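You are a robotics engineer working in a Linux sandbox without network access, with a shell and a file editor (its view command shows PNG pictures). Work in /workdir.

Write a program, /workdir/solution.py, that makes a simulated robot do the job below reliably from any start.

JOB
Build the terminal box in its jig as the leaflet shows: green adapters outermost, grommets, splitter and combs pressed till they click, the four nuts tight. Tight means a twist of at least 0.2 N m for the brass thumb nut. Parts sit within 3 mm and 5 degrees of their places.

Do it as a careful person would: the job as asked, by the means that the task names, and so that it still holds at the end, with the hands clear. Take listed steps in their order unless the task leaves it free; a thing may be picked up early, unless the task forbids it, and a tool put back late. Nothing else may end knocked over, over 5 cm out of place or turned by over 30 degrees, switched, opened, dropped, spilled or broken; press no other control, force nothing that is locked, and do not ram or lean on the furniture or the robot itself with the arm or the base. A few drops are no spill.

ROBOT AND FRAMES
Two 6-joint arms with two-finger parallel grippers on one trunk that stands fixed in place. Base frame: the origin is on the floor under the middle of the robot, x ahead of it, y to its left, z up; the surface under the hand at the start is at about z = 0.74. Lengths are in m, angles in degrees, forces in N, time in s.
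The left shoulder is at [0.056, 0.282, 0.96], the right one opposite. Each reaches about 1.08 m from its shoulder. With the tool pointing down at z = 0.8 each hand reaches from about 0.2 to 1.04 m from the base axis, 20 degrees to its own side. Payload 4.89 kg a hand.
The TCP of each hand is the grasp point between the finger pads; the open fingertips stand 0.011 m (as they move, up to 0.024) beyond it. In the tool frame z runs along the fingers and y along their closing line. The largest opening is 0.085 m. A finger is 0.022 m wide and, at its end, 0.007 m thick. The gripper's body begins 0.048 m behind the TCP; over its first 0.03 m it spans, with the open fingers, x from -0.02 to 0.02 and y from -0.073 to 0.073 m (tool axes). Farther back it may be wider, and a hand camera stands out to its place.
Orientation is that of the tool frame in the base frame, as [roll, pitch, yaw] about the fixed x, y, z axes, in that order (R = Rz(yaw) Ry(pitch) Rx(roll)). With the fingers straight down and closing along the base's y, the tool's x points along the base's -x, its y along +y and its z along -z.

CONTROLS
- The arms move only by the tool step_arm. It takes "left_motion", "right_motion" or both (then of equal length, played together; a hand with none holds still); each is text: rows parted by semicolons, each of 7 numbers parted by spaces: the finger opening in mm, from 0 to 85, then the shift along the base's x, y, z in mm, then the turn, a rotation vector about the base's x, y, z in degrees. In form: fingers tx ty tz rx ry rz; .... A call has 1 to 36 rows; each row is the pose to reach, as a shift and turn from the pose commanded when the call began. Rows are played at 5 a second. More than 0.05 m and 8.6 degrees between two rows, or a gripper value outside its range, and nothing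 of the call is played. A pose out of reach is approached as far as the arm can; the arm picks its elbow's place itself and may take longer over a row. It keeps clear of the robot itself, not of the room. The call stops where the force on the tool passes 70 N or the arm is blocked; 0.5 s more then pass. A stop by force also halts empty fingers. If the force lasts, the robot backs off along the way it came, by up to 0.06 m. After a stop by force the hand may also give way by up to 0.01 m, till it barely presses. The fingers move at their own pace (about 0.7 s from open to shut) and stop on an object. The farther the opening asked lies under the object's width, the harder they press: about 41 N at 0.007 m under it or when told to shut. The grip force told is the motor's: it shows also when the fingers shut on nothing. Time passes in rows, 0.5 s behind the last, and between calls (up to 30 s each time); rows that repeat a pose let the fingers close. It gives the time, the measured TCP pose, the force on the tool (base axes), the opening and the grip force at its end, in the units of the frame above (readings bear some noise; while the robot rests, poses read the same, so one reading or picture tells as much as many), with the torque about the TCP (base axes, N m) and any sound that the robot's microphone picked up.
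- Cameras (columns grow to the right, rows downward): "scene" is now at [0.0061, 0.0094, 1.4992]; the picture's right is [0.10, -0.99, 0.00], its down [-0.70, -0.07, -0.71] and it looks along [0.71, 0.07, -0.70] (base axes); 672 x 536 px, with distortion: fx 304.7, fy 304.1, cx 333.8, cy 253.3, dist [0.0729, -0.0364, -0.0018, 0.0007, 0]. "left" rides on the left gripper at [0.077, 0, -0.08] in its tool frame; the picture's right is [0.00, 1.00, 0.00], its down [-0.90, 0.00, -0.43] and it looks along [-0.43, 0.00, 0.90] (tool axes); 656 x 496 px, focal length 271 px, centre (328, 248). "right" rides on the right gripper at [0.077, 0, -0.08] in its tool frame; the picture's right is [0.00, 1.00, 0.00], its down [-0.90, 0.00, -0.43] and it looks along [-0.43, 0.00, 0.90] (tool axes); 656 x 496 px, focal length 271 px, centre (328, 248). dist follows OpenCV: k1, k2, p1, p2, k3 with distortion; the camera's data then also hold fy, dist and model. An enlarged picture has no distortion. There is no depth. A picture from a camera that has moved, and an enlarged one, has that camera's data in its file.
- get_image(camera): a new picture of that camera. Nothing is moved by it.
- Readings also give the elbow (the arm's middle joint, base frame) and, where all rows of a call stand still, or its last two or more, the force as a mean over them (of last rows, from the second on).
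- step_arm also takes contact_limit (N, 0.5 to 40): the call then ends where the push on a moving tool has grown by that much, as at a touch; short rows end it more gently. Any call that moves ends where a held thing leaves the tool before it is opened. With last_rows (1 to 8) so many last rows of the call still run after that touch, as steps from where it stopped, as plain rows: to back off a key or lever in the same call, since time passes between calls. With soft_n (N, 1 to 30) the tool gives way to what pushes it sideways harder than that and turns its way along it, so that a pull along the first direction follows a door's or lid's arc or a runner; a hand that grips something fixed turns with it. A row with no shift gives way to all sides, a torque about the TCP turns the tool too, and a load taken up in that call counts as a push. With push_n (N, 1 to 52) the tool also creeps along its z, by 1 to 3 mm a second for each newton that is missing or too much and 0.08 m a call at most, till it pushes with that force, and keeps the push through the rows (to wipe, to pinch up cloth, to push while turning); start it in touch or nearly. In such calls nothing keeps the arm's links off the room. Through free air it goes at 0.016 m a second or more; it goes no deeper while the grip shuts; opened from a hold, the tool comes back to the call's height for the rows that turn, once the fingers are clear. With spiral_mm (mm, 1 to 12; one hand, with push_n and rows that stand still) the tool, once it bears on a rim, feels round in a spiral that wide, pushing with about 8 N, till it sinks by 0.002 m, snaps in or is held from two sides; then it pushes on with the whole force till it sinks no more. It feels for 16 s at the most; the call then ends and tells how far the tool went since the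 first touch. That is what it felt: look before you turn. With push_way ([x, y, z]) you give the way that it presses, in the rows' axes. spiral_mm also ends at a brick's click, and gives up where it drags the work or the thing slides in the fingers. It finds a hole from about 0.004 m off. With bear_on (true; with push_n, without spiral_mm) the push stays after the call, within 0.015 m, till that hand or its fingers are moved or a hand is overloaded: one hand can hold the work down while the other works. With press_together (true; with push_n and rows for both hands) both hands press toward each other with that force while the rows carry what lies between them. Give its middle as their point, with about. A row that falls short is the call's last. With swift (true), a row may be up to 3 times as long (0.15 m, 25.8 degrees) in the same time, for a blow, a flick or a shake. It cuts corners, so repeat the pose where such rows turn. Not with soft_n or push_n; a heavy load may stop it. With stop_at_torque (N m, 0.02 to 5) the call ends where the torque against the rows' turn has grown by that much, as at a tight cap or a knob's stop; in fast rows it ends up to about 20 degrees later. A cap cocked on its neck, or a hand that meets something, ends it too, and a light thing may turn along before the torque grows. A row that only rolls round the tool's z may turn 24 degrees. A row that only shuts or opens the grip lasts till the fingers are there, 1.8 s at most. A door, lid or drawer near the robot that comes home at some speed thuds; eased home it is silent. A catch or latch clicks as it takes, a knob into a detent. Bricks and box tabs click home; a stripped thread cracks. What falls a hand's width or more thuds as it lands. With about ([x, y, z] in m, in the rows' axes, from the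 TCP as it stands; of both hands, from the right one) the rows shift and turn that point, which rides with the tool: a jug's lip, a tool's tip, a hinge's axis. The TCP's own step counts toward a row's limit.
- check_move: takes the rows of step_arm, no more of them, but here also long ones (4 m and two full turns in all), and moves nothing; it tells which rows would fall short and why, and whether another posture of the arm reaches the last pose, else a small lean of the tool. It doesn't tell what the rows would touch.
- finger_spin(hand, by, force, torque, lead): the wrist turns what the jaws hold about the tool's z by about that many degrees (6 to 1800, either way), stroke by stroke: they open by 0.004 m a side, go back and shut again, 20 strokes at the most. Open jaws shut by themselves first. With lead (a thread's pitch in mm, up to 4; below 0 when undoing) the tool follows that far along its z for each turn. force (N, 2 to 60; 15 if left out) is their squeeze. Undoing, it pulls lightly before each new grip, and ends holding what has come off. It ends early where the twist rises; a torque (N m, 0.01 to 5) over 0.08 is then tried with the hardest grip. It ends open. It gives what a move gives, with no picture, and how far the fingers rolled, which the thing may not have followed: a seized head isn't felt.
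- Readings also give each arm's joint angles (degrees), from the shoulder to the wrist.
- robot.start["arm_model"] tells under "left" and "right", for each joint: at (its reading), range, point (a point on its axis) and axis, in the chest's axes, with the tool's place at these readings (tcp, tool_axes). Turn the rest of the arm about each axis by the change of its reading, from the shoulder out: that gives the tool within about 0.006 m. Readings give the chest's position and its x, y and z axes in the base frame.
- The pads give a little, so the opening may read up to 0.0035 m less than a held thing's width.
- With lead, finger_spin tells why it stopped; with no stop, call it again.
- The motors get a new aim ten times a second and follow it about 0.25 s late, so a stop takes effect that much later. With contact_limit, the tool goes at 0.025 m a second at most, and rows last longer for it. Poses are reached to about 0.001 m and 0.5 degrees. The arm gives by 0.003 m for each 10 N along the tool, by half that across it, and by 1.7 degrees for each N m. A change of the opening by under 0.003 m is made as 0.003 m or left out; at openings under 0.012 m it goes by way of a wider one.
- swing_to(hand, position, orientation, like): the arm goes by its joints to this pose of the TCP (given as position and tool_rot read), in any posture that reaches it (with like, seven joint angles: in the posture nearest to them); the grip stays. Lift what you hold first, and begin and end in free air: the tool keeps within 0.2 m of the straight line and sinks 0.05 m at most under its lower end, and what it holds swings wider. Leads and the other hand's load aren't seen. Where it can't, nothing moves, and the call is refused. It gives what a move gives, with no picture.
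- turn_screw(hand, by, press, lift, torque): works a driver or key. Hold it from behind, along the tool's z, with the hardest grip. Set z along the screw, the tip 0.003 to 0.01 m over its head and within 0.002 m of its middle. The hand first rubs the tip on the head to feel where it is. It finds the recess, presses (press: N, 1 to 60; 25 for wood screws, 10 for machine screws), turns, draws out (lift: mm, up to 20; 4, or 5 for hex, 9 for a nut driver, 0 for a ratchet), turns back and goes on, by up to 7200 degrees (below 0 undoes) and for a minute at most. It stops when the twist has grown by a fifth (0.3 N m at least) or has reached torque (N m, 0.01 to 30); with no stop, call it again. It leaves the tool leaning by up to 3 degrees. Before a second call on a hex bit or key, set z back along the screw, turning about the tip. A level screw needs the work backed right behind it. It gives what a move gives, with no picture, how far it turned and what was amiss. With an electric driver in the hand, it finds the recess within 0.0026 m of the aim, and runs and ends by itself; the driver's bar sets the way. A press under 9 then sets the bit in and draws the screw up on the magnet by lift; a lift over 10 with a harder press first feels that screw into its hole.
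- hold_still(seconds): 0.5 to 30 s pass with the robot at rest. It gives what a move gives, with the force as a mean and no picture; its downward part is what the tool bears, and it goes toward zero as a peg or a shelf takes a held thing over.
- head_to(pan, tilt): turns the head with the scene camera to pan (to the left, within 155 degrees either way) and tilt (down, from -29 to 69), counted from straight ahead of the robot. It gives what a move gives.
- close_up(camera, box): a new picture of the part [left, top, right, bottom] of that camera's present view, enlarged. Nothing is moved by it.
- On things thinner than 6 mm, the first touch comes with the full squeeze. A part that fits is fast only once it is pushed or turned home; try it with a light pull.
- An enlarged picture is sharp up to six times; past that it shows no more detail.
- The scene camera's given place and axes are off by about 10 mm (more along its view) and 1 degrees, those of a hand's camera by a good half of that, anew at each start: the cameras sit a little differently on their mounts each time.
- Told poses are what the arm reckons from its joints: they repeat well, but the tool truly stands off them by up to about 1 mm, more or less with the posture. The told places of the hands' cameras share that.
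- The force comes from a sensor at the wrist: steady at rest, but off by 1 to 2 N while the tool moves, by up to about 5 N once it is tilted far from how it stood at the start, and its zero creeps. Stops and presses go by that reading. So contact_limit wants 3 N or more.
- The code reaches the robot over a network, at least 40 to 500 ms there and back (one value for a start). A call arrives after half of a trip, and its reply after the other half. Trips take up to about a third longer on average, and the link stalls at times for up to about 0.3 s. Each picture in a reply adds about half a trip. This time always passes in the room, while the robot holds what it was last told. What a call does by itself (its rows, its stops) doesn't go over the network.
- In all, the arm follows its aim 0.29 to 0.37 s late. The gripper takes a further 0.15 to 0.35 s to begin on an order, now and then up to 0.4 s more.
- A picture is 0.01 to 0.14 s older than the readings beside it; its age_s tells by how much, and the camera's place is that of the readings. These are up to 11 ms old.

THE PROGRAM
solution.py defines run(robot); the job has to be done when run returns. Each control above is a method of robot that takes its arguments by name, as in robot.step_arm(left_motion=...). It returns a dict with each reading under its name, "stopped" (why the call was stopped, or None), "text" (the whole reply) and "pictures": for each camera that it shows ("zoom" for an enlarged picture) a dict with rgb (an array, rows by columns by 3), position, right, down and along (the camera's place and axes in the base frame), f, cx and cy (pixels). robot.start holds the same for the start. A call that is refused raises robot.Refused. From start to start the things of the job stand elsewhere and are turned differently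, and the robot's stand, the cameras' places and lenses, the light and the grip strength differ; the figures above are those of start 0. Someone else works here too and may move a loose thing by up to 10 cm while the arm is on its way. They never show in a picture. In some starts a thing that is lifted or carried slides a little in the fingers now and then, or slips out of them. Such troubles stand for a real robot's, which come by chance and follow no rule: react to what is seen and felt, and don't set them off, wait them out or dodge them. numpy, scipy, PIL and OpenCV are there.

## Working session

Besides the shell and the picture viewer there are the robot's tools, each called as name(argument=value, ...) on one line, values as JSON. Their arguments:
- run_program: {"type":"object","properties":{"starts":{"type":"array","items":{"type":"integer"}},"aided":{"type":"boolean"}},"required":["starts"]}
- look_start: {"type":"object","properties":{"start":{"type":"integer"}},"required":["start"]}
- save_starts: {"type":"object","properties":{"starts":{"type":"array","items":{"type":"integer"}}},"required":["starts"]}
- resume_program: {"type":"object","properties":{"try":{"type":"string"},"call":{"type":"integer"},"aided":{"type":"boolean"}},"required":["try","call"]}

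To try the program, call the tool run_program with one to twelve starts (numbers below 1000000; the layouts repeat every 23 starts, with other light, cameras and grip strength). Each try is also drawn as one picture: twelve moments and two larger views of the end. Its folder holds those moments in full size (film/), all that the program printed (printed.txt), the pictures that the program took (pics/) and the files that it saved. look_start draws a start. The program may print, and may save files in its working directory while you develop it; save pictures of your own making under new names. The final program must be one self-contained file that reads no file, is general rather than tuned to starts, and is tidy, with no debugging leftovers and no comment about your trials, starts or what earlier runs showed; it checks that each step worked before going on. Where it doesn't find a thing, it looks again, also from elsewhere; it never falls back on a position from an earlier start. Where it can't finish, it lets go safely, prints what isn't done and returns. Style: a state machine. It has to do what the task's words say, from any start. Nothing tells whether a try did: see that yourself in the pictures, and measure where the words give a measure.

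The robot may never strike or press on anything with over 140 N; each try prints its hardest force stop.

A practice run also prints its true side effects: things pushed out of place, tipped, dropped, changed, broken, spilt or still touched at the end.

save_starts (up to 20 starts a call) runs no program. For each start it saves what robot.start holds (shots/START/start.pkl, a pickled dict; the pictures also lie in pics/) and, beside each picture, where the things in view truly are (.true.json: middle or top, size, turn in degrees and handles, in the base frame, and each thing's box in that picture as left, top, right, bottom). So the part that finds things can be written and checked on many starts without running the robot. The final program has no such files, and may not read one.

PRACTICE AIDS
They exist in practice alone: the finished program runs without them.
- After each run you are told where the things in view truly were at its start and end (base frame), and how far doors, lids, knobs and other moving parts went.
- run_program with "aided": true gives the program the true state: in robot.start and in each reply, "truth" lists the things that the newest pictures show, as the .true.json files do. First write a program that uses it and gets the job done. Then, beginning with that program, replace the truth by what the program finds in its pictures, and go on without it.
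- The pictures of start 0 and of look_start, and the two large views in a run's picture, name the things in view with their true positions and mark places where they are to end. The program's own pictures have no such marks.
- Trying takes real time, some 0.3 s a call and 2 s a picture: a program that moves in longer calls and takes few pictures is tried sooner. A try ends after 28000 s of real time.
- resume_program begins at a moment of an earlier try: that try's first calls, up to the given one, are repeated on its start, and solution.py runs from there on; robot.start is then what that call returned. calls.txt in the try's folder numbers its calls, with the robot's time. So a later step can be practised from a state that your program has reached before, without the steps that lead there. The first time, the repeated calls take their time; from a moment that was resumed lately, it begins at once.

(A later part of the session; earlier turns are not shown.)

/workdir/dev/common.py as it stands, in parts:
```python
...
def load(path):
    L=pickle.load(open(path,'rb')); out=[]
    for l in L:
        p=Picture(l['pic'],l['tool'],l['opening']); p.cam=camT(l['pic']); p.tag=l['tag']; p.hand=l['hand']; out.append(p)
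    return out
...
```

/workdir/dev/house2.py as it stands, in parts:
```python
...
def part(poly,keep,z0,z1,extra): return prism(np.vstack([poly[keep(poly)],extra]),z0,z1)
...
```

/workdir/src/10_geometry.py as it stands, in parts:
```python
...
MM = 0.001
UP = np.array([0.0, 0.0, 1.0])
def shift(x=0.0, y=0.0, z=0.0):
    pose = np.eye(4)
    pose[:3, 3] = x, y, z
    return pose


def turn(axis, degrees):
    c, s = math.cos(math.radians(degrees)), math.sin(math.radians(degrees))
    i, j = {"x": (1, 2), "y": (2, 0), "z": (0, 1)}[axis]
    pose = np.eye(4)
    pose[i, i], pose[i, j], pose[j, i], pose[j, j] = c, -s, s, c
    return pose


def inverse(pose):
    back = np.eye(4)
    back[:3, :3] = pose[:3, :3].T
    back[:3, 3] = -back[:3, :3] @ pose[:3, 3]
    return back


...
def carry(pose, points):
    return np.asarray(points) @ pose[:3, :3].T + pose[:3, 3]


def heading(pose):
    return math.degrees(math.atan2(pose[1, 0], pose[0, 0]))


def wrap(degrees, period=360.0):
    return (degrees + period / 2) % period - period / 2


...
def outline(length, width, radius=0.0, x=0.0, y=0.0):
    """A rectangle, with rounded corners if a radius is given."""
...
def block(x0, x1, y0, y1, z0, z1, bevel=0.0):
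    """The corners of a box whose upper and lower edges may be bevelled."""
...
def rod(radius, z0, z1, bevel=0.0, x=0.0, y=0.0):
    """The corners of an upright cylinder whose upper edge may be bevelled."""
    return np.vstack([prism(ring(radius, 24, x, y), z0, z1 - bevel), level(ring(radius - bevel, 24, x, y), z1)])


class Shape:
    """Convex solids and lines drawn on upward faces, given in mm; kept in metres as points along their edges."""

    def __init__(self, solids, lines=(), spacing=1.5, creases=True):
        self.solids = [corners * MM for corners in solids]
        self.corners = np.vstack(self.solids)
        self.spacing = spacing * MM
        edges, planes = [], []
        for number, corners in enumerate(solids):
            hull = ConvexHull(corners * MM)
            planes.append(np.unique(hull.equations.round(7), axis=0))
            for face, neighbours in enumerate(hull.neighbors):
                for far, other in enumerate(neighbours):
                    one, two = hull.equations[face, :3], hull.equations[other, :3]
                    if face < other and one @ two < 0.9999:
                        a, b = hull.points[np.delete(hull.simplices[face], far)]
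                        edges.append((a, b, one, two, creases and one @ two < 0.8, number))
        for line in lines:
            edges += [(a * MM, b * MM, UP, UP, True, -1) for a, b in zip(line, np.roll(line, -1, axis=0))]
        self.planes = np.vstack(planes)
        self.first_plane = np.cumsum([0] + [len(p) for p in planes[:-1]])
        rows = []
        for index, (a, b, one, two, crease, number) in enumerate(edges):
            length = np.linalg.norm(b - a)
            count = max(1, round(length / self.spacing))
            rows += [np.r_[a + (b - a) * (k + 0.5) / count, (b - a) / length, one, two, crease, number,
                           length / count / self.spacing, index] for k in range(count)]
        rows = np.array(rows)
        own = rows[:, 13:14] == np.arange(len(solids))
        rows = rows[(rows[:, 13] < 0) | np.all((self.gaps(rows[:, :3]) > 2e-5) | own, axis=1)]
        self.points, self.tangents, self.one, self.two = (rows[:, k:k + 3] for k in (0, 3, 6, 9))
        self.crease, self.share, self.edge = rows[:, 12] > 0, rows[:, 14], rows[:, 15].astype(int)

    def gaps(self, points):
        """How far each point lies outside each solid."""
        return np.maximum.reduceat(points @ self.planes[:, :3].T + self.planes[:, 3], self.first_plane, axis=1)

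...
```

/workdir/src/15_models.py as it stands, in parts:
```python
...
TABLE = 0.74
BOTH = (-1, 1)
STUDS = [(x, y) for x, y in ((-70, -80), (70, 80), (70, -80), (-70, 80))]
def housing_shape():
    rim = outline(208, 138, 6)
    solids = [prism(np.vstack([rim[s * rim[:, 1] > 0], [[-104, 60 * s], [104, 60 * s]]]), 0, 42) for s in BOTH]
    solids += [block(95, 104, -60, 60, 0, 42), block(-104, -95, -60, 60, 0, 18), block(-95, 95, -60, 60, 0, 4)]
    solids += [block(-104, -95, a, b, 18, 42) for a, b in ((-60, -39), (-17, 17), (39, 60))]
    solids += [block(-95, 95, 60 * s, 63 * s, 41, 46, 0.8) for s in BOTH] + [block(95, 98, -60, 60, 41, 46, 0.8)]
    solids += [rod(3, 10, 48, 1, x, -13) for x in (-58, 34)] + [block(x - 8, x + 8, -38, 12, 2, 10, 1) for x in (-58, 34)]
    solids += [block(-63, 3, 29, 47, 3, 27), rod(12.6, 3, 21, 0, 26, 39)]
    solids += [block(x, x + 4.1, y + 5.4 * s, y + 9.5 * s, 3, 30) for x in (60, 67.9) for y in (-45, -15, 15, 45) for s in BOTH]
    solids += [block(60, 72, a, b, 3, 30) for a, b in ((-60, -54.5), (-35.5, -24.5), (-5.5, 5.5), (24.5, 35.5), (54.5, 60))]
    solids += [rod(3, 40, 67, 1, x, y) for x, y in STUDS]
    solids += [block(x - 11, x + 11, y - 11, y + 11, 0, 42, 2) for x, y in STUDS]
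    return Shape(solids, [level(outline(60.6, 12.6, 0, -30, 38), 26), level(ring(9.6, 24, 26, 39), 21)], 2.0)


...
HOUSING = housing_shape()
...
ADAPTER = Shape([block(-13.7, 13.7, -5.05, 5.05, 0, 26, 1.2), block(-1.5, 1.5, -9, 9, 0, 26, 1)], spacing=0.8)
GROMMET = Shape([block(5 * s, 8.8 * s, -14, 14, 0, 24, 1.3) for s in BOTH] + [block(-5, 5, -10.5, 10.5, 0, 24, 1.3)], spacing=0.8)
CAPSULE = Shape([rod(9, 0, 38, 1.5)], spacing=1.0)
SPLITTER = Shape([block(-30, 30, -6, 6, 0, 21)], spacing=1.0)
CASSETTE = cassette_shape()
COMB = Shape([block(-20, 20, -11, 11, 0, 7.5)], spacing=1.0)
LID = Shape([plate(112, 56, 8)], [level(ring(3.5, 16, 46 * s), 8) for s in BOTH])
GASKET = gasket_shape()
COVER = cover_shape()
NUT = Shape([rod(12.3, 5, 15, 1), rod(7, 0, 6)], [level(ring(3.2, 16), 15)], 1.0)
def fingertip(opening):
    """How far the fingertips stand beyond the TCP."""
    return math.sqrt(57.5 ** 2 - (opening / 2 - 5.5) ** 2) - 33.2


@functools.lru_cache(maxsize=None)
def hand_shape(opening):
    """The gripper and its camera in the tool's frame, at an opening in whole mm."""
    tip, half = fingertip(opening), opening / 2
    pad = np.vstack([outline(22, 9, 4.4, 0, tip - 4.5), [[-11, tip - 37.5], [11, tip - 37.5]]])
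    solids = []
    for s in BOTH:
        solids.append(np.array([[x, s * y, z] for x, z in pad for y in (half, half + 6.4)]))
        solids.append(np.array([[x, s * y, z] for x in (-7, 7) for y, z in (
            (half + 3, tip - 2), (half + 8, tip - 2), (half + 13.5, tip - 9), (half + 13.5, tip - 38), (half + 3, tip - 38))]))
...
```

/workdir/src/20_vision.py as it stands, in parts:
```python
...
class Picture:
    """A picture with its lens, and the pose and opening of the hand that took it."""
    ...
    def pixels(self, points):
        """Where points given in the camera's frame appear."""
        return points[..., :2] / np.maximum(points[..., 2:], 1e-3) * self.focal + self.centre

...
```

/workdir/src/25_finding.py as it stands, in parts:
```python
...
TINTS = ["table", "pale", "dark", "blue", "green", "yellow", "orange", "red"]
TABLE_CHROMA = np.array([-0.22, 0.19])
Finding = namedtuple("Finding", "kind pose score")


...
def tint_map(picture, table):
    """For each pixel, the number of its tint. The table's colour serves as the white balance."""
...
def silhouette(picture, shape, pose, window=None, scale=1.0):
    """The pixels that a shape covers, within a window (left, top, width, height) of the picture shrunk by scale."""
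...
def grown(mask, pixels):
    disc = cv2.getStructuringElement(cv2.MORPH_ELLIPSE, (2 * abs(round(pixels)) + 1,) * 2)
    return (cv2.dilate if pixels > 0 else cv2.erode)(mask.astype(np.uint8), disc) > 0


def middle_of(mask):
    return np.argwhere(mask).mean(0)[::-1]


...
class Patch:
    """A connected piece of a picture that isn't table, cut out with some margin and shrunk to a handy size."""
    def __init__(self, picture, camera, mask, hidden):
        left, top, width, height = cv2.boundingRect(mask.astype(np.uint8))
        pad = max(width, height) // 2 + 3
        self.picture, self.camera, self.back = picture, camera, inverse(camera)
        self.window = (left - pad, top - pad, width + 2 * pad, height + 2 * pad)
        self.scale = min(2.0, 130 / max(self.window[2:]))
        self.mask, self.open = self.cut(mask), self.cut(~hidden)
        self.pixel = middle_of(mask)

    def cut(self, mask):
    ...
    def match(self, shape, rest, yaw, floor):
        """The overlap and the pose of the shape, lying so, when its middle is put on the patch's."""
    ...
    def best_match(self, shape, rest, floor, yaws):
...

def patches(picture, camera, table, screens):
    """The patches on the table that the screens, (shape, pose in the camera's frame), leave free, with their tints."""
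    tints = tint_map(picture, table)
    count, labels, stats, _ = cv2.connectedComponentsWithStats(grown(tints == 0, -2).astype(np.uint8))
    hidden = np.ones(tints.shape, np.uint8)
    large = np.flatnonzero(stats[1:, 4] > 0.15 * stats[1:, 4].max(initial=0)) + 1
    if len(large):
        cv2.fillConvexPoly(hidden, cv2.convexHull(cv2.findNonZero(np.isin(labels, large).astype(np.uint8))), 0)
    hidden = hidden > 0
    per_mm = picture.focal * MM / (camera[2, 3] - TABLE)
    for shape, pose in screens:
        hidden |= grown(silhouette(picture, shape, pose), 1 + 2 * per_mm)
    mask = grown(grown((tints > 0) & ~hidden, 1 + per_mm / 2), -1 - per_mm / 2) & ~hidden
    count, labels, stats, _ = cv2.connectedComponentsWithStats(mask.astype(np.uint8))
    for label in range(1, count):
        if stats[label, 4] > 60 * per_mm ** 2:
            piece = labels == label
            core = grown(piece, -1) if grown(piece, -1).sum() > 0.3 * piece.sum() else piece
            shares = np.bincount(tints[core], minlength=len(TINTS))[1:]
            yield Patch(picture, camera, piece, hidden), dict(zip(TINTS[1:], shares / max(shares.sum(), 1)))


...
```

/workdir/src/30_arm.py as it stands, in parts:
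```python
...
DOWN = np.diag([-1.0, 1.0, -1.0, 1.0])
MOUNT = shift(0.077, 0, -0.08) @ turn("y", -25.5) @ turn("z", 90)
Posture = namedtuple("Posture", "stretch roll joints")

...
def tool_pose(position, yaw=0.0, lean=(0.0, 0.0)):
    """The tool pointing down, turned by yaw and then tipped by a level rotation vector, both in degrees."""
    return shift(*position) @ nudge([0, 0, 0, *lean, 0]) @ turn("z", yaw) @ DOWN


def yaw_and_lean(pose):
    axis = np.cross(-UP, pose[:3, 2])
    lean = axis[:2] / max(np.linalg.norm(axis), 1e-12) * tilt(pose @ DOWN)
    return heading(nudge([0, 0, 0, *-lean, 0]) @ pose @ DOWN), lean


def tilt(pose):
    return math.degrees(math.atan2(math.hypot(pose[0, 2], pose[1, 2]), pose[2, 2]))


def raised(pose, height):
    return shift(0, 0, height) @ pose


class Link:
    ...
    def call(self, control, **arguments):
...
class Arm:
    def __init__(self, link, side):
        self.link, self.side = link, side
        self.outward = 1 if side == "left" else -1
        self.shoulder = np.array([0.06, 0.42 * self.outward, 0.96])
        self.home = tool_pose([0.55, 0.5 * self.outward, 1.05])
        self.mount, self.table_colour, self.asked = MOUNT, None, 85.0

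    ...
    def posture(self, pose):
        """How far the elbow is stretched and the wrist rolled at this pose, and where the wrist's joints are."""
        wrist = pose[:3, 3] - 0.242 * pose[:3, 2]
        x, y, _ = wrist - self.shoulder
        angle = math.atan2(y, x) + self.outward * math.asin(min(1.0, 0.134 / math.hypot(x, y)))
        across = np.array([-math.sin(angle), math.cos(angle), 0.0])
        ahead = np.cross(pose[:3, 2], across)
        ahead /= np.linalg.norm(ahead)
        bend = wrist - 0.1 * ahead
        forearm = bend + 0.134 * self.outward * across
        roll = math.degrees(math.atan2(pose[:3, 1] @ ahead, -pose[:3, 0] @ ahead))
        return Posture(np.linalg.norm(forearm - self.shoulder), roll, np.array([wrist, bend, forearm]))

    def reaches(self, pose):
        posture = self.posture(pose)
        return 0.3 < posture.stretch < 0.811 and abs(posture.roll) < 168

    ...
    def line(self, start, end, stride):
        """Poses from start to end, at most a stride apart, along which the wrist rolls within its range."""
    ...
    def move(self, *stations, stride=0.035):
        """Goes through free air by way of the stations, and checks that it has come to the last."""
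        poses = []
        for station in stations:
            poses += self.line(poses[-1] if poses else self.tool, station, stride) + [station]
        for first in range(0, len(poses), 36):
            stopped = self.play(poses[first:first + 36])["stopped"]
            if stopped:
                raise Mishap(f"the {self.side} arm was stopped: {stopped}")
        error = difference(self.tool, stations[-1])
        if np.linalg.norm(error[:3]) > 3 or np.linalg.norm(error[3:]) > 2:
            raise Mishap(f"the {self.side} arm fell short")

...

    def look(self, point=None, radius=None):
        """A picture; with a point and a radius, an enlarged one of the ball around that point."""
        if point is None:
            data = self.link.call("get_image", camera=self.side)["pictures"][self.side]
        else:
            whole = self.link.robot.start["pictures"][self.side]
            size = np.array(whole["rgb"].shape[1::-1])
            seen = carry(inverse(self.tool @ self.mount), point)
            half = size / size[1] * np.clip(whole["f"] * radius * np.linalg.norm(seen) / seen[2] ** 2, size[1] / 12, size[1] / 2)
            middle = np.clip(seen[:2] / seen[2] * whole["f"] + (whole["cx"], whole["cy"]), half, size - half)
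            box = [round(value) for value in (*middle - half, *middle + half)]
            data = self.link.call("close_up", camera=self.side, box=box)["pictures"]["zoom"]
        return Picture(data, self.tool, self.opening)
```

```bash
cd /workdir && python3 - <<'E'
s=open('src/10_geometry.py').read()
s=s.replace('''        for line in lines:
            edges += [(a * MM, b * MM, UP, UP, True, -1) for a, b in zip(line, np.roll(line, -1, axis=0))]''','''        for line in lines:
            normal = unit(np.cross(line, np.roll(line, -1, axis=0)).sum(0))
            edges += [(a * MM, b * MM, normal, normal, True, -1) for a, b in zip(line, np.roll(line, -1, axis=0))]''')
s=s.replace("lines drawn on upward faces, given in mm","closed lines drawn on their faces, given in mm")
s=s.replace('''def heading(''','''def unit(vector):
    return vector / max(np.linalg.norm(vector), 1e-12)


def heading(''')
s=s.replace('''        self.spacing = spacing * MM
''','''        self.low, self.high = self.corners.min(0), self.corners.max(0)
        self.middle, self.radius = (self.low + self.high) / 2, np.linalg.norm(self.high - self.low) / 2
        self.spacing = spacing * MM
''')
s=s.replace("def __init__(self, solids, lines=(), spacing=1.5, creases=True):","def __init__(self, solids, lines=(), spacing=1.5):").replace("creases and one @ two < 0.8","one @ two < 0.8")
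s+='''

def clearance(shape, pose, obstacles, enough=0.03):
    """The gap between a shape and the nearest of the obstacles, each a (shape, pose), if less than enough."""
    least = enough
    for other, other_pose in obstacles:
        step = inverse(other_pose) @ pose
        if np.linalg.norm(carry(step, shape.middle) - other.middle) < shape.radius + other.radius + least:
            for one, two, between in ((shape, other, step), (other, shape, inverse(step))):
                points = carry(between, one.points)
                points = points[np.all((points > two.low - least) & (points < two.high + least), axis=1)]
                least = min(least, two.gaps(points).min()) if len(points) else least
    return least


def lowest(shape, pose):
    return carry(pose, shape.corners)[:, 2].min()
'''
open('src/10_geometry.py','w').write(s)
s=open('src/15_models.py').read()
s=s.replace("SPLITTER = Shape([block(-30, 30, -6, 6, 0, 21)], spacing=1.0)","SPLITTER = Shape([block(-30, 30, -6, 6, 0, 21)], [np.array([[x, -6, z] for x, z in outline(40, 10, 0, 0, 15)])], 1.0)")
s=s.replace('''    solids += [rod(3, 10, 48''','''    solids += [block(-98, -95, a, b, 41, 46, 0.8) for a, b in ((-60, -43), (-13, 13), (43, 60))]
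    solids += [rod(3, 10, 48''')
s=s.replace('''@functools.lru_cache(maxsize=None)
def hand_shape(opening):
    """The gripper and its camera in the tool's frame, at an opening in whole mm."""
    tip, half = fingertip(opening), opening / 2
    pad = np.vstack([outline(22, 9, 4.4, 0, tip - 4.5), [[-11, tip - 37.5], [11, tip - 37.5]]])
    solids = []
    for s in BOTH:
        solids.append(np.array([[x, s * y, z] for x, z in pad for y in (half, half + 6.4)]))
''','''def pads(opening):
    tip = fingertip(opening)
    side = np.vstack([outline(22, 9, 4.4, 0, tip - 4.5), [[-11, tip - 37.5], [11, tip - 37.5]]])
    return [np.array([[x, s * (opening / 2 + y), z] for x, z in side for y in (0, 6.4)]) for s in BOTH]


@functools.lru_cache(maxsize=None)
def hand_shape(opening):
    """The gripper and its camera in the tool's frame, at an opening in whole mm."""
    tip, half, solids = fingertip(opening), opening / 2, pads(opening)
    for s in BOTH:
''')
open('src/15_models.py','w').write(s)
s=open('src/30_arm.py').read()
s=s.replace("axis[:2] / max(np.linalg.norm(axis), 1e-12) * tilt","unit(axis[:2]) * tilt")
s=s.replace('''        ahead = np.cross(pose[:3, 2], across)
        ahead /= np.linalg.norm(ahead)
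''','''        ahead = unit(np.cross(pose[:3, 2], across))
''')
a=s.index("    def look(")
s=s[:a]+'''    def travel(self, goal, load=None):
        """Rises clear of everything on the table, goes over to above the goal, and comes down to it."""
        def clear(pose):
            bottom = min(lowest(hand_shape(round(self.asked)), pose), lowest(load[0], pose @ load[1]) if load else 9.0)
            return raised(pose, max(0.0, TABLE + CARRY_HEIGHT - bottom))
        self.move(*[clear(pose) for pose in [self.tool] + self.line(clear(self.tool), clear(goal), 0.035)], goal)

    def viewpoint(self, point, distance, roll=0.0):
        """A pose from which the camera looks down on the point, leaning out only as far as the arm needs to."""
        away = unit((point - self.shoulder)[:2])
        for lean in range(0, 55, 5):
            pose = tool_pose([0, 0, 0], math.degrees(math.atan2(away[1], away[0])) - roll, (lean * away[1], -lean * away[0]))
            pose[:3, 3] = point - carry(pose, MOUNT[:3, 3] + distance * unit(np.array([-0.25, 0, 1])))
            if self.reaches(pose):
                return pose
        return None

    def look(self, point=None, radius=None):
        """A picture; with a point and a radius, an enlarged one of the ball around that point."""
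        if point is None:
            self.lens = Picture(self.link.call("get_image", camera=self.side)["pictures"][self.side], self.tool, self.opening)
            return self.lens
        seen, size = carry(inverse(self.tool @ self.mount), point), self.lens.size
        half = size * np.clip(self.lens.focal * radius * np.linalg.norm(seen) / seen[2] ** 2 / size[1], 1 / 12, 1 / 2)
        middle = np.clip(self.lens.pixels(seen), half, size - half)
        box = [round(value) for value in (*middle - half, *middle + half)]
        return Picture(self.link.call("close_up", camera=self.side, box=box)["pictures"]["zoom"], self.tool, self.opening)
'''
s=s.replace("self.mount, self.table_colour, self.asked = MOUNT, None, 85.0","self.mount, self.lens, self.table_colour, self.asked = MOUNT, None, None, 85.0")
s=s.replace('''Posture = ''','''CARRY_HEIGHT = 0.085
Posture = ''',1)
s=s.replace('''            poses += self.line(poses[-1] if poses else self.tool, station, stride) + [station]
''','''            poses += self.line(poses[-1] if poses else self.tool, station, stride)
        poses.append(poses[-1])
''')
open('src/30_arm.py','w').write(s)

s=open('src/25_finding.py').read()
a=s.index('def patches')
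s=s[:a]+'''class Overview:
    """A picture sorted into table, patches on it, and what lies beyond it or behind the screens."""

    def __init__(self, picture, camera, table, screens):
        self.picture, self.camera, self.tints = picture, camera, tint_map(picture, table)
        self.per_mm = picture.focal * MM / (camera[2, 3] - TABLE)
        _, labels, stats, _ = cv2.connectedComponentsWithStats(grown(self.tints == 0, -2).astype(np.uint8))
        large = np.flatnonzero(stats[1:, 4] > 0.15 * stats[1:, 4].max(initial=0)) + 1
        beyond = np.ones(self.tints.shape, np.uint8)
        self.rim = np.zeros((0, 2))
        if len(large):
            self.rim = cv2.convexHull(cv2.findNonZero(np.isin(labels, large).astype(np.uint8)))[:, 0]
            cv2.fillConvexPoly(beyond, self.rim, 0)
        self.hidden = beyond > 0
        self.hidden[[0, -1]] = self.hidden[:, [0, -1]] = True
        for shape, pose in screens:
            self.hidden |= grown(silhouette(picture, shape, pose), 1 + 2 * self.per_mm)

    def patches(self, narrowest=0.0):
        """Each patch, without its pieces that are narrower than so many mm, and the share of each tint in it."""
        mask = grown(grown((self.tints > 0) & ~self.hidden, 1 + self.per_mm / 2), -1 - self.per_mm / 2) & ~self.hidden
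        if narrowest:
            mask &= grown(grown(mask, -narrowest * self.per_mm / 2), (narrowest / 2 + 15) * self.per_mm)
        count, labels, stats, _ = cv2.connectedComponentsWithStats(mask.astype(np.uint8))
        for label in range(1, count):
            if stats[label, 4] > 60 * self.per_mm ** 2:
                piece = labels == label
                core = grown(piece, -1) if grown(piece, -1).sum() > 0.3 * piece.sum() else piece
                shares = np.bincount(self.tints[core], minlength=len(TINTS))[1:]
                yield Patch(self.picture, self.camera, piece, self.hidden), dict(zip(TINTS[1:], shares / max(shares.sum(), 1)))

    def things(self, kinds, any_rest):
        """The best reading of each patch as a part of one of these kinds, and whether the patch shows whole."""
        for patch, shares in self.patches():
            readings = []
            for kind in kinds:
                tinted = sum(shares[name] for name in kind.tints) * min(1.0, 0.6 + 2 * shares[kind.tints[0]])
                for rest in kind.rests if any_rest else kind.rests[:kind.usual]:
                    if tinted > 0.4 and patch.match(kind.shape, rest, 0, TABLE)[0] > (0.2 if kind.shape.radius < 0.1 else 0.0):
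                        yaws = [0] if kind.round and abs(rest[2, 2]) > 0.9 else range(0, 180, 12)
                        overlap, pose = patch.best_match(kind.shape, rest, TABLE, yaws)
                        readings.append(Thing(kind, pose, overlap * min(1.0, 0.2 + tinted) * (1.0 if rest is kind.rests[0] else 0.97)))
            if readings:
                yield max(readings, key=lambda thing: thing.score), patch.whole

    def is_gone(self, thing):
        """Whether bare table shows where the thing should be."""
        covered = silhouette(self.picture, thing.kind.shape, inverse(self.camera) @ thing.pose)
        shown = covered & ~self.hidden
        return shown.sum() > max(0.5 * covered.sum(), 20) and (self.tints[shown] == 0).mean() > 0.8
'''
s=s.replace('Finding = namedtuple("Finding", "kind pose score")\n','')
s=s.replace("        self.pixel = middle_of(mask)\n","        self.pixel, self.whole = middle_of(mask), (grown(mask, 2) & hidden).sum() < 0.15 * (grown(mask, 2) & ~mask).sum()\n")
open('src/25_finding.py','w').write(s)
E
cat > src/17_kinds.py <<'E'


def resting(shape, turns):
    """The pose in which a shape, turned so, lies on the ground with its middle over the origin."""
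    pose = functools.reduce(np.matmul, [turn(*one) for one in turns], np.eye(4))
    x, y, _ = carry(pose, shape.middle)
    return shift(-x, -y, -lowest(shape, pose)) @ pose


# Where an upright part can be gripped: the fingertips' middle, the heading of the closing line, and the width.
Pinch = namedtuple("Pinch", "x y z heading width")


class Kind:
    """A sort of part. Its rests are the ways it can lie; the first so many are usual, the others follow a fall."""

    def __init__(self, name, shape, tints, pinches, rests=([],), usual=1, round_=False, reversible=False, labelled=False):
        self.name, self.shape, self.tints, self.pinches = name, shape, tints, [Pinch(*one) for one in pinches]
        self.rests, self.usual = [resting(shape, turns) for turns in rests], usual
        self.round, self.reversible, self.labelled = round_, reversible, labelled
        self.yaws = range(0, 360, 30) if round_ else (0,) if labelled else (0, 180)


class Thing:
    def __init__(self, kind, pose, score=1.0):
        self.kind, self.pose, self.score = kind, pose, score

    @property
    def middle(self):
        return carry(self.pose, self.kind.shape.middle)

    @property
    def upright(self):
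        return tilt(self.pose) < 20


ADAPTER_PINCHES = [(0, 0, 15, 0, 27.4), (0, 0, 3, 0, 27.4), (0, 0, 3, 90, 18)]
CASSETTE_PINCHES = [(x, 0, z, 90, 56) for z in (3, 5, 7) for x in (0, 20, -20)] + [(x, 0, 2, 90, 56) for x in (35, -35)]
GASKET_PINCHES = [(x, y, z, 90 * (abs(y) > 60), 6) for z in (1.5, 4.6) for sx, sy in ((1, 1), (-1, -1))
                  for x, y in ((0, 66 * sy), (101 * sx, 28), (101 * sx, -28), (60, 66 * sy), (-60, 66 * sy))]
KINDS = {kind.name: kind for kind in [
    Kind("grommet", GROMMET, ["dark"], [(0, 0, 6, 0, 17.6), (0, 0, 3, 90, 28)], [[("y", 90)], [], [("x", 90)]], reversible=True),
    Kind("green adapter", ADAPTER, ["green"], ADAPTER_PINCHES, reversible=True),
    Kind("blue adapter", ADAPTER, ["blue"], ADAPTER_PINCHES, reversible=True),
    Kind("capsule", CAPSULE, ["orange", "red", "yellow"], [(0, 0, 24, 0, 18)], round_=True, reversible=True),
    Kind("splitter", SPLITTER, ["pale", "dark"], [(0, 0, 9, 0, 60), (0, 0, 3, 90, 12)], [[("x", -90)], []], labelled=True),
    Kind("white cassette", CASSETTE, ["pale"], CASSETTE_PINCHES),
    Kind("yellow cassette", CASSETTE, ["yellow"], CASSETTE_PINCHES),
    Kind("comb", COMB, ["pale", "dark"], [(0, 0, 3.8, 90, 22), (0, 0, 3.8, 0, 40), (0, 0, 1.5, 90, 22), (0, 0, 1.5, 0, 40)]),
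    Kind("lid", LID, ["red"], [(x, 0, 1.5, 90, 56) for x in (0, 20, -20, 38, -38)]),
    Kind("gasket", GASKET, ["red", "orange", "pale", "dark"], GASKET_PINCHES),
    Kind("cover", COVER, ["pale"], [(0, 0, 10, 90, 14)]),
    Kind("nut", NUT, ["yellow", "pale", "dark"], [(0, 0, 4, 0, 24.6)], round_=True),
]}

# The leaflet's steps: the part, its seat in the housing, the height at which it first meets the housing, and what follows.
Step = namedtuple("Step", "kind seat entry finish")
STEPS = [Step(KINDS[name], shift(x * MM, y * MM, z * MM), entry * MM, finish) for name, x, y, z, entry, finish in [
    ("grommet", -99.5, -28, 18, 46, "press"), ("grommet", -99.5, 28, 18, 46, "press"),
    ("green adapter", 66, -45, 14, 30, None), ("blue adapter", 66, -15, 14, 30, None),
    ("blue adapter", 66, 15, 14, 30, None), ("green adapter", 66, 45, 14, 30, None),
    ("capsule", 26, 39, 4, 21, None), ("splitter", -30, 38, 20, 27, "press"),
    ("white cassette", -12, -13, 10, 48, None), ("comb", -12, -13, 12, 16, "press"),
    ("yellow cassette", -12, -13, 22, 48, None), ("comb", -12, -13, 24, 28, "press"),
    ("lid", -12, -13, 34, 48, None), ("gasket", 0, 0, 42, 47, None), ("cover", 0, 0, 50, 67, None),
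    *[("nut", x, y, 58, 67, "tighten") for x, y in STUDS]]]
E
python3 - <<'E'
s=open('/workdir/src/30_arm.py').read()
a=s.index('def tilt('); b=s.index('def raised')
t=s[a:b]; s=s[:a]+s[b:]
open('/workdir/src/30_arm.py','w').write(s)
g=open('/workdir/src/10_geometry.py').read()
g=g.replace('def wrap(',t+'def wrap(')
open('/workdir/src/10_geometry.py','w').write(g)
E
cat > /tmp/a.py <<'E'
exec(open('/workdir/dev/common.py').read())
# clearance of each pinch at its seat
built=[]
for st in STEPS[:16]:
    o=[]
    for p in st.kind.pinches:
        best=max(clearance(hand_shape(round(p.width+3)),st.seat@turn('z',yw)@shift(p.x*MM,p.y*MM,p.z*MM)@turn('z',p.heading-90)@DOWN@shift(0,0,-fingertip(p.width)*MM),[(HOUSING,np.eye(4))]+built) for yw in st.kind.yaws)
        o.append('%.1f'%(best/MM))
    print(st.kind.name,' '.join(o)); built.append((st.kind.shape,st.seat))
E
python3 /tmp/a.py
```

```text
grommet 6.0 -5.0
grommet 6.0 -5.0
green adapter 0.5 0.5 -4.5
blue adapter 0.5 0.5 -3.6
blue adapter 0.5 0.5 -3.6
green adapter 0.5 0.5 -4.5
capsule 2.3
splitter 2.0 -1.5
white cassette -1.0 -1.0 -1.0 -1.0 -1.0 -1.0 -1.0 -1.0 -1.0 -1.0 -1.0
comb 1.0 1.2 -0.9 -0.9
yellow cassette 2.0 2.0 2.0 2.0 2.0 2.0 2.0 2.0 2.0 2.0 2.0
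comb 1.0 1.2 -0.9 -0.9
lid 2.2 2.2 2.2 2.2 2.2
gasket -1.5 1.5 1.5 -1.5 -1.5 -1.5 1.5 1.5 -1.5 -1.5 0.6 4.6 4.6 0.0 0.0 0.6 4.6 4.6 0.0 0.0
cover 18.1
nut 4.2
```

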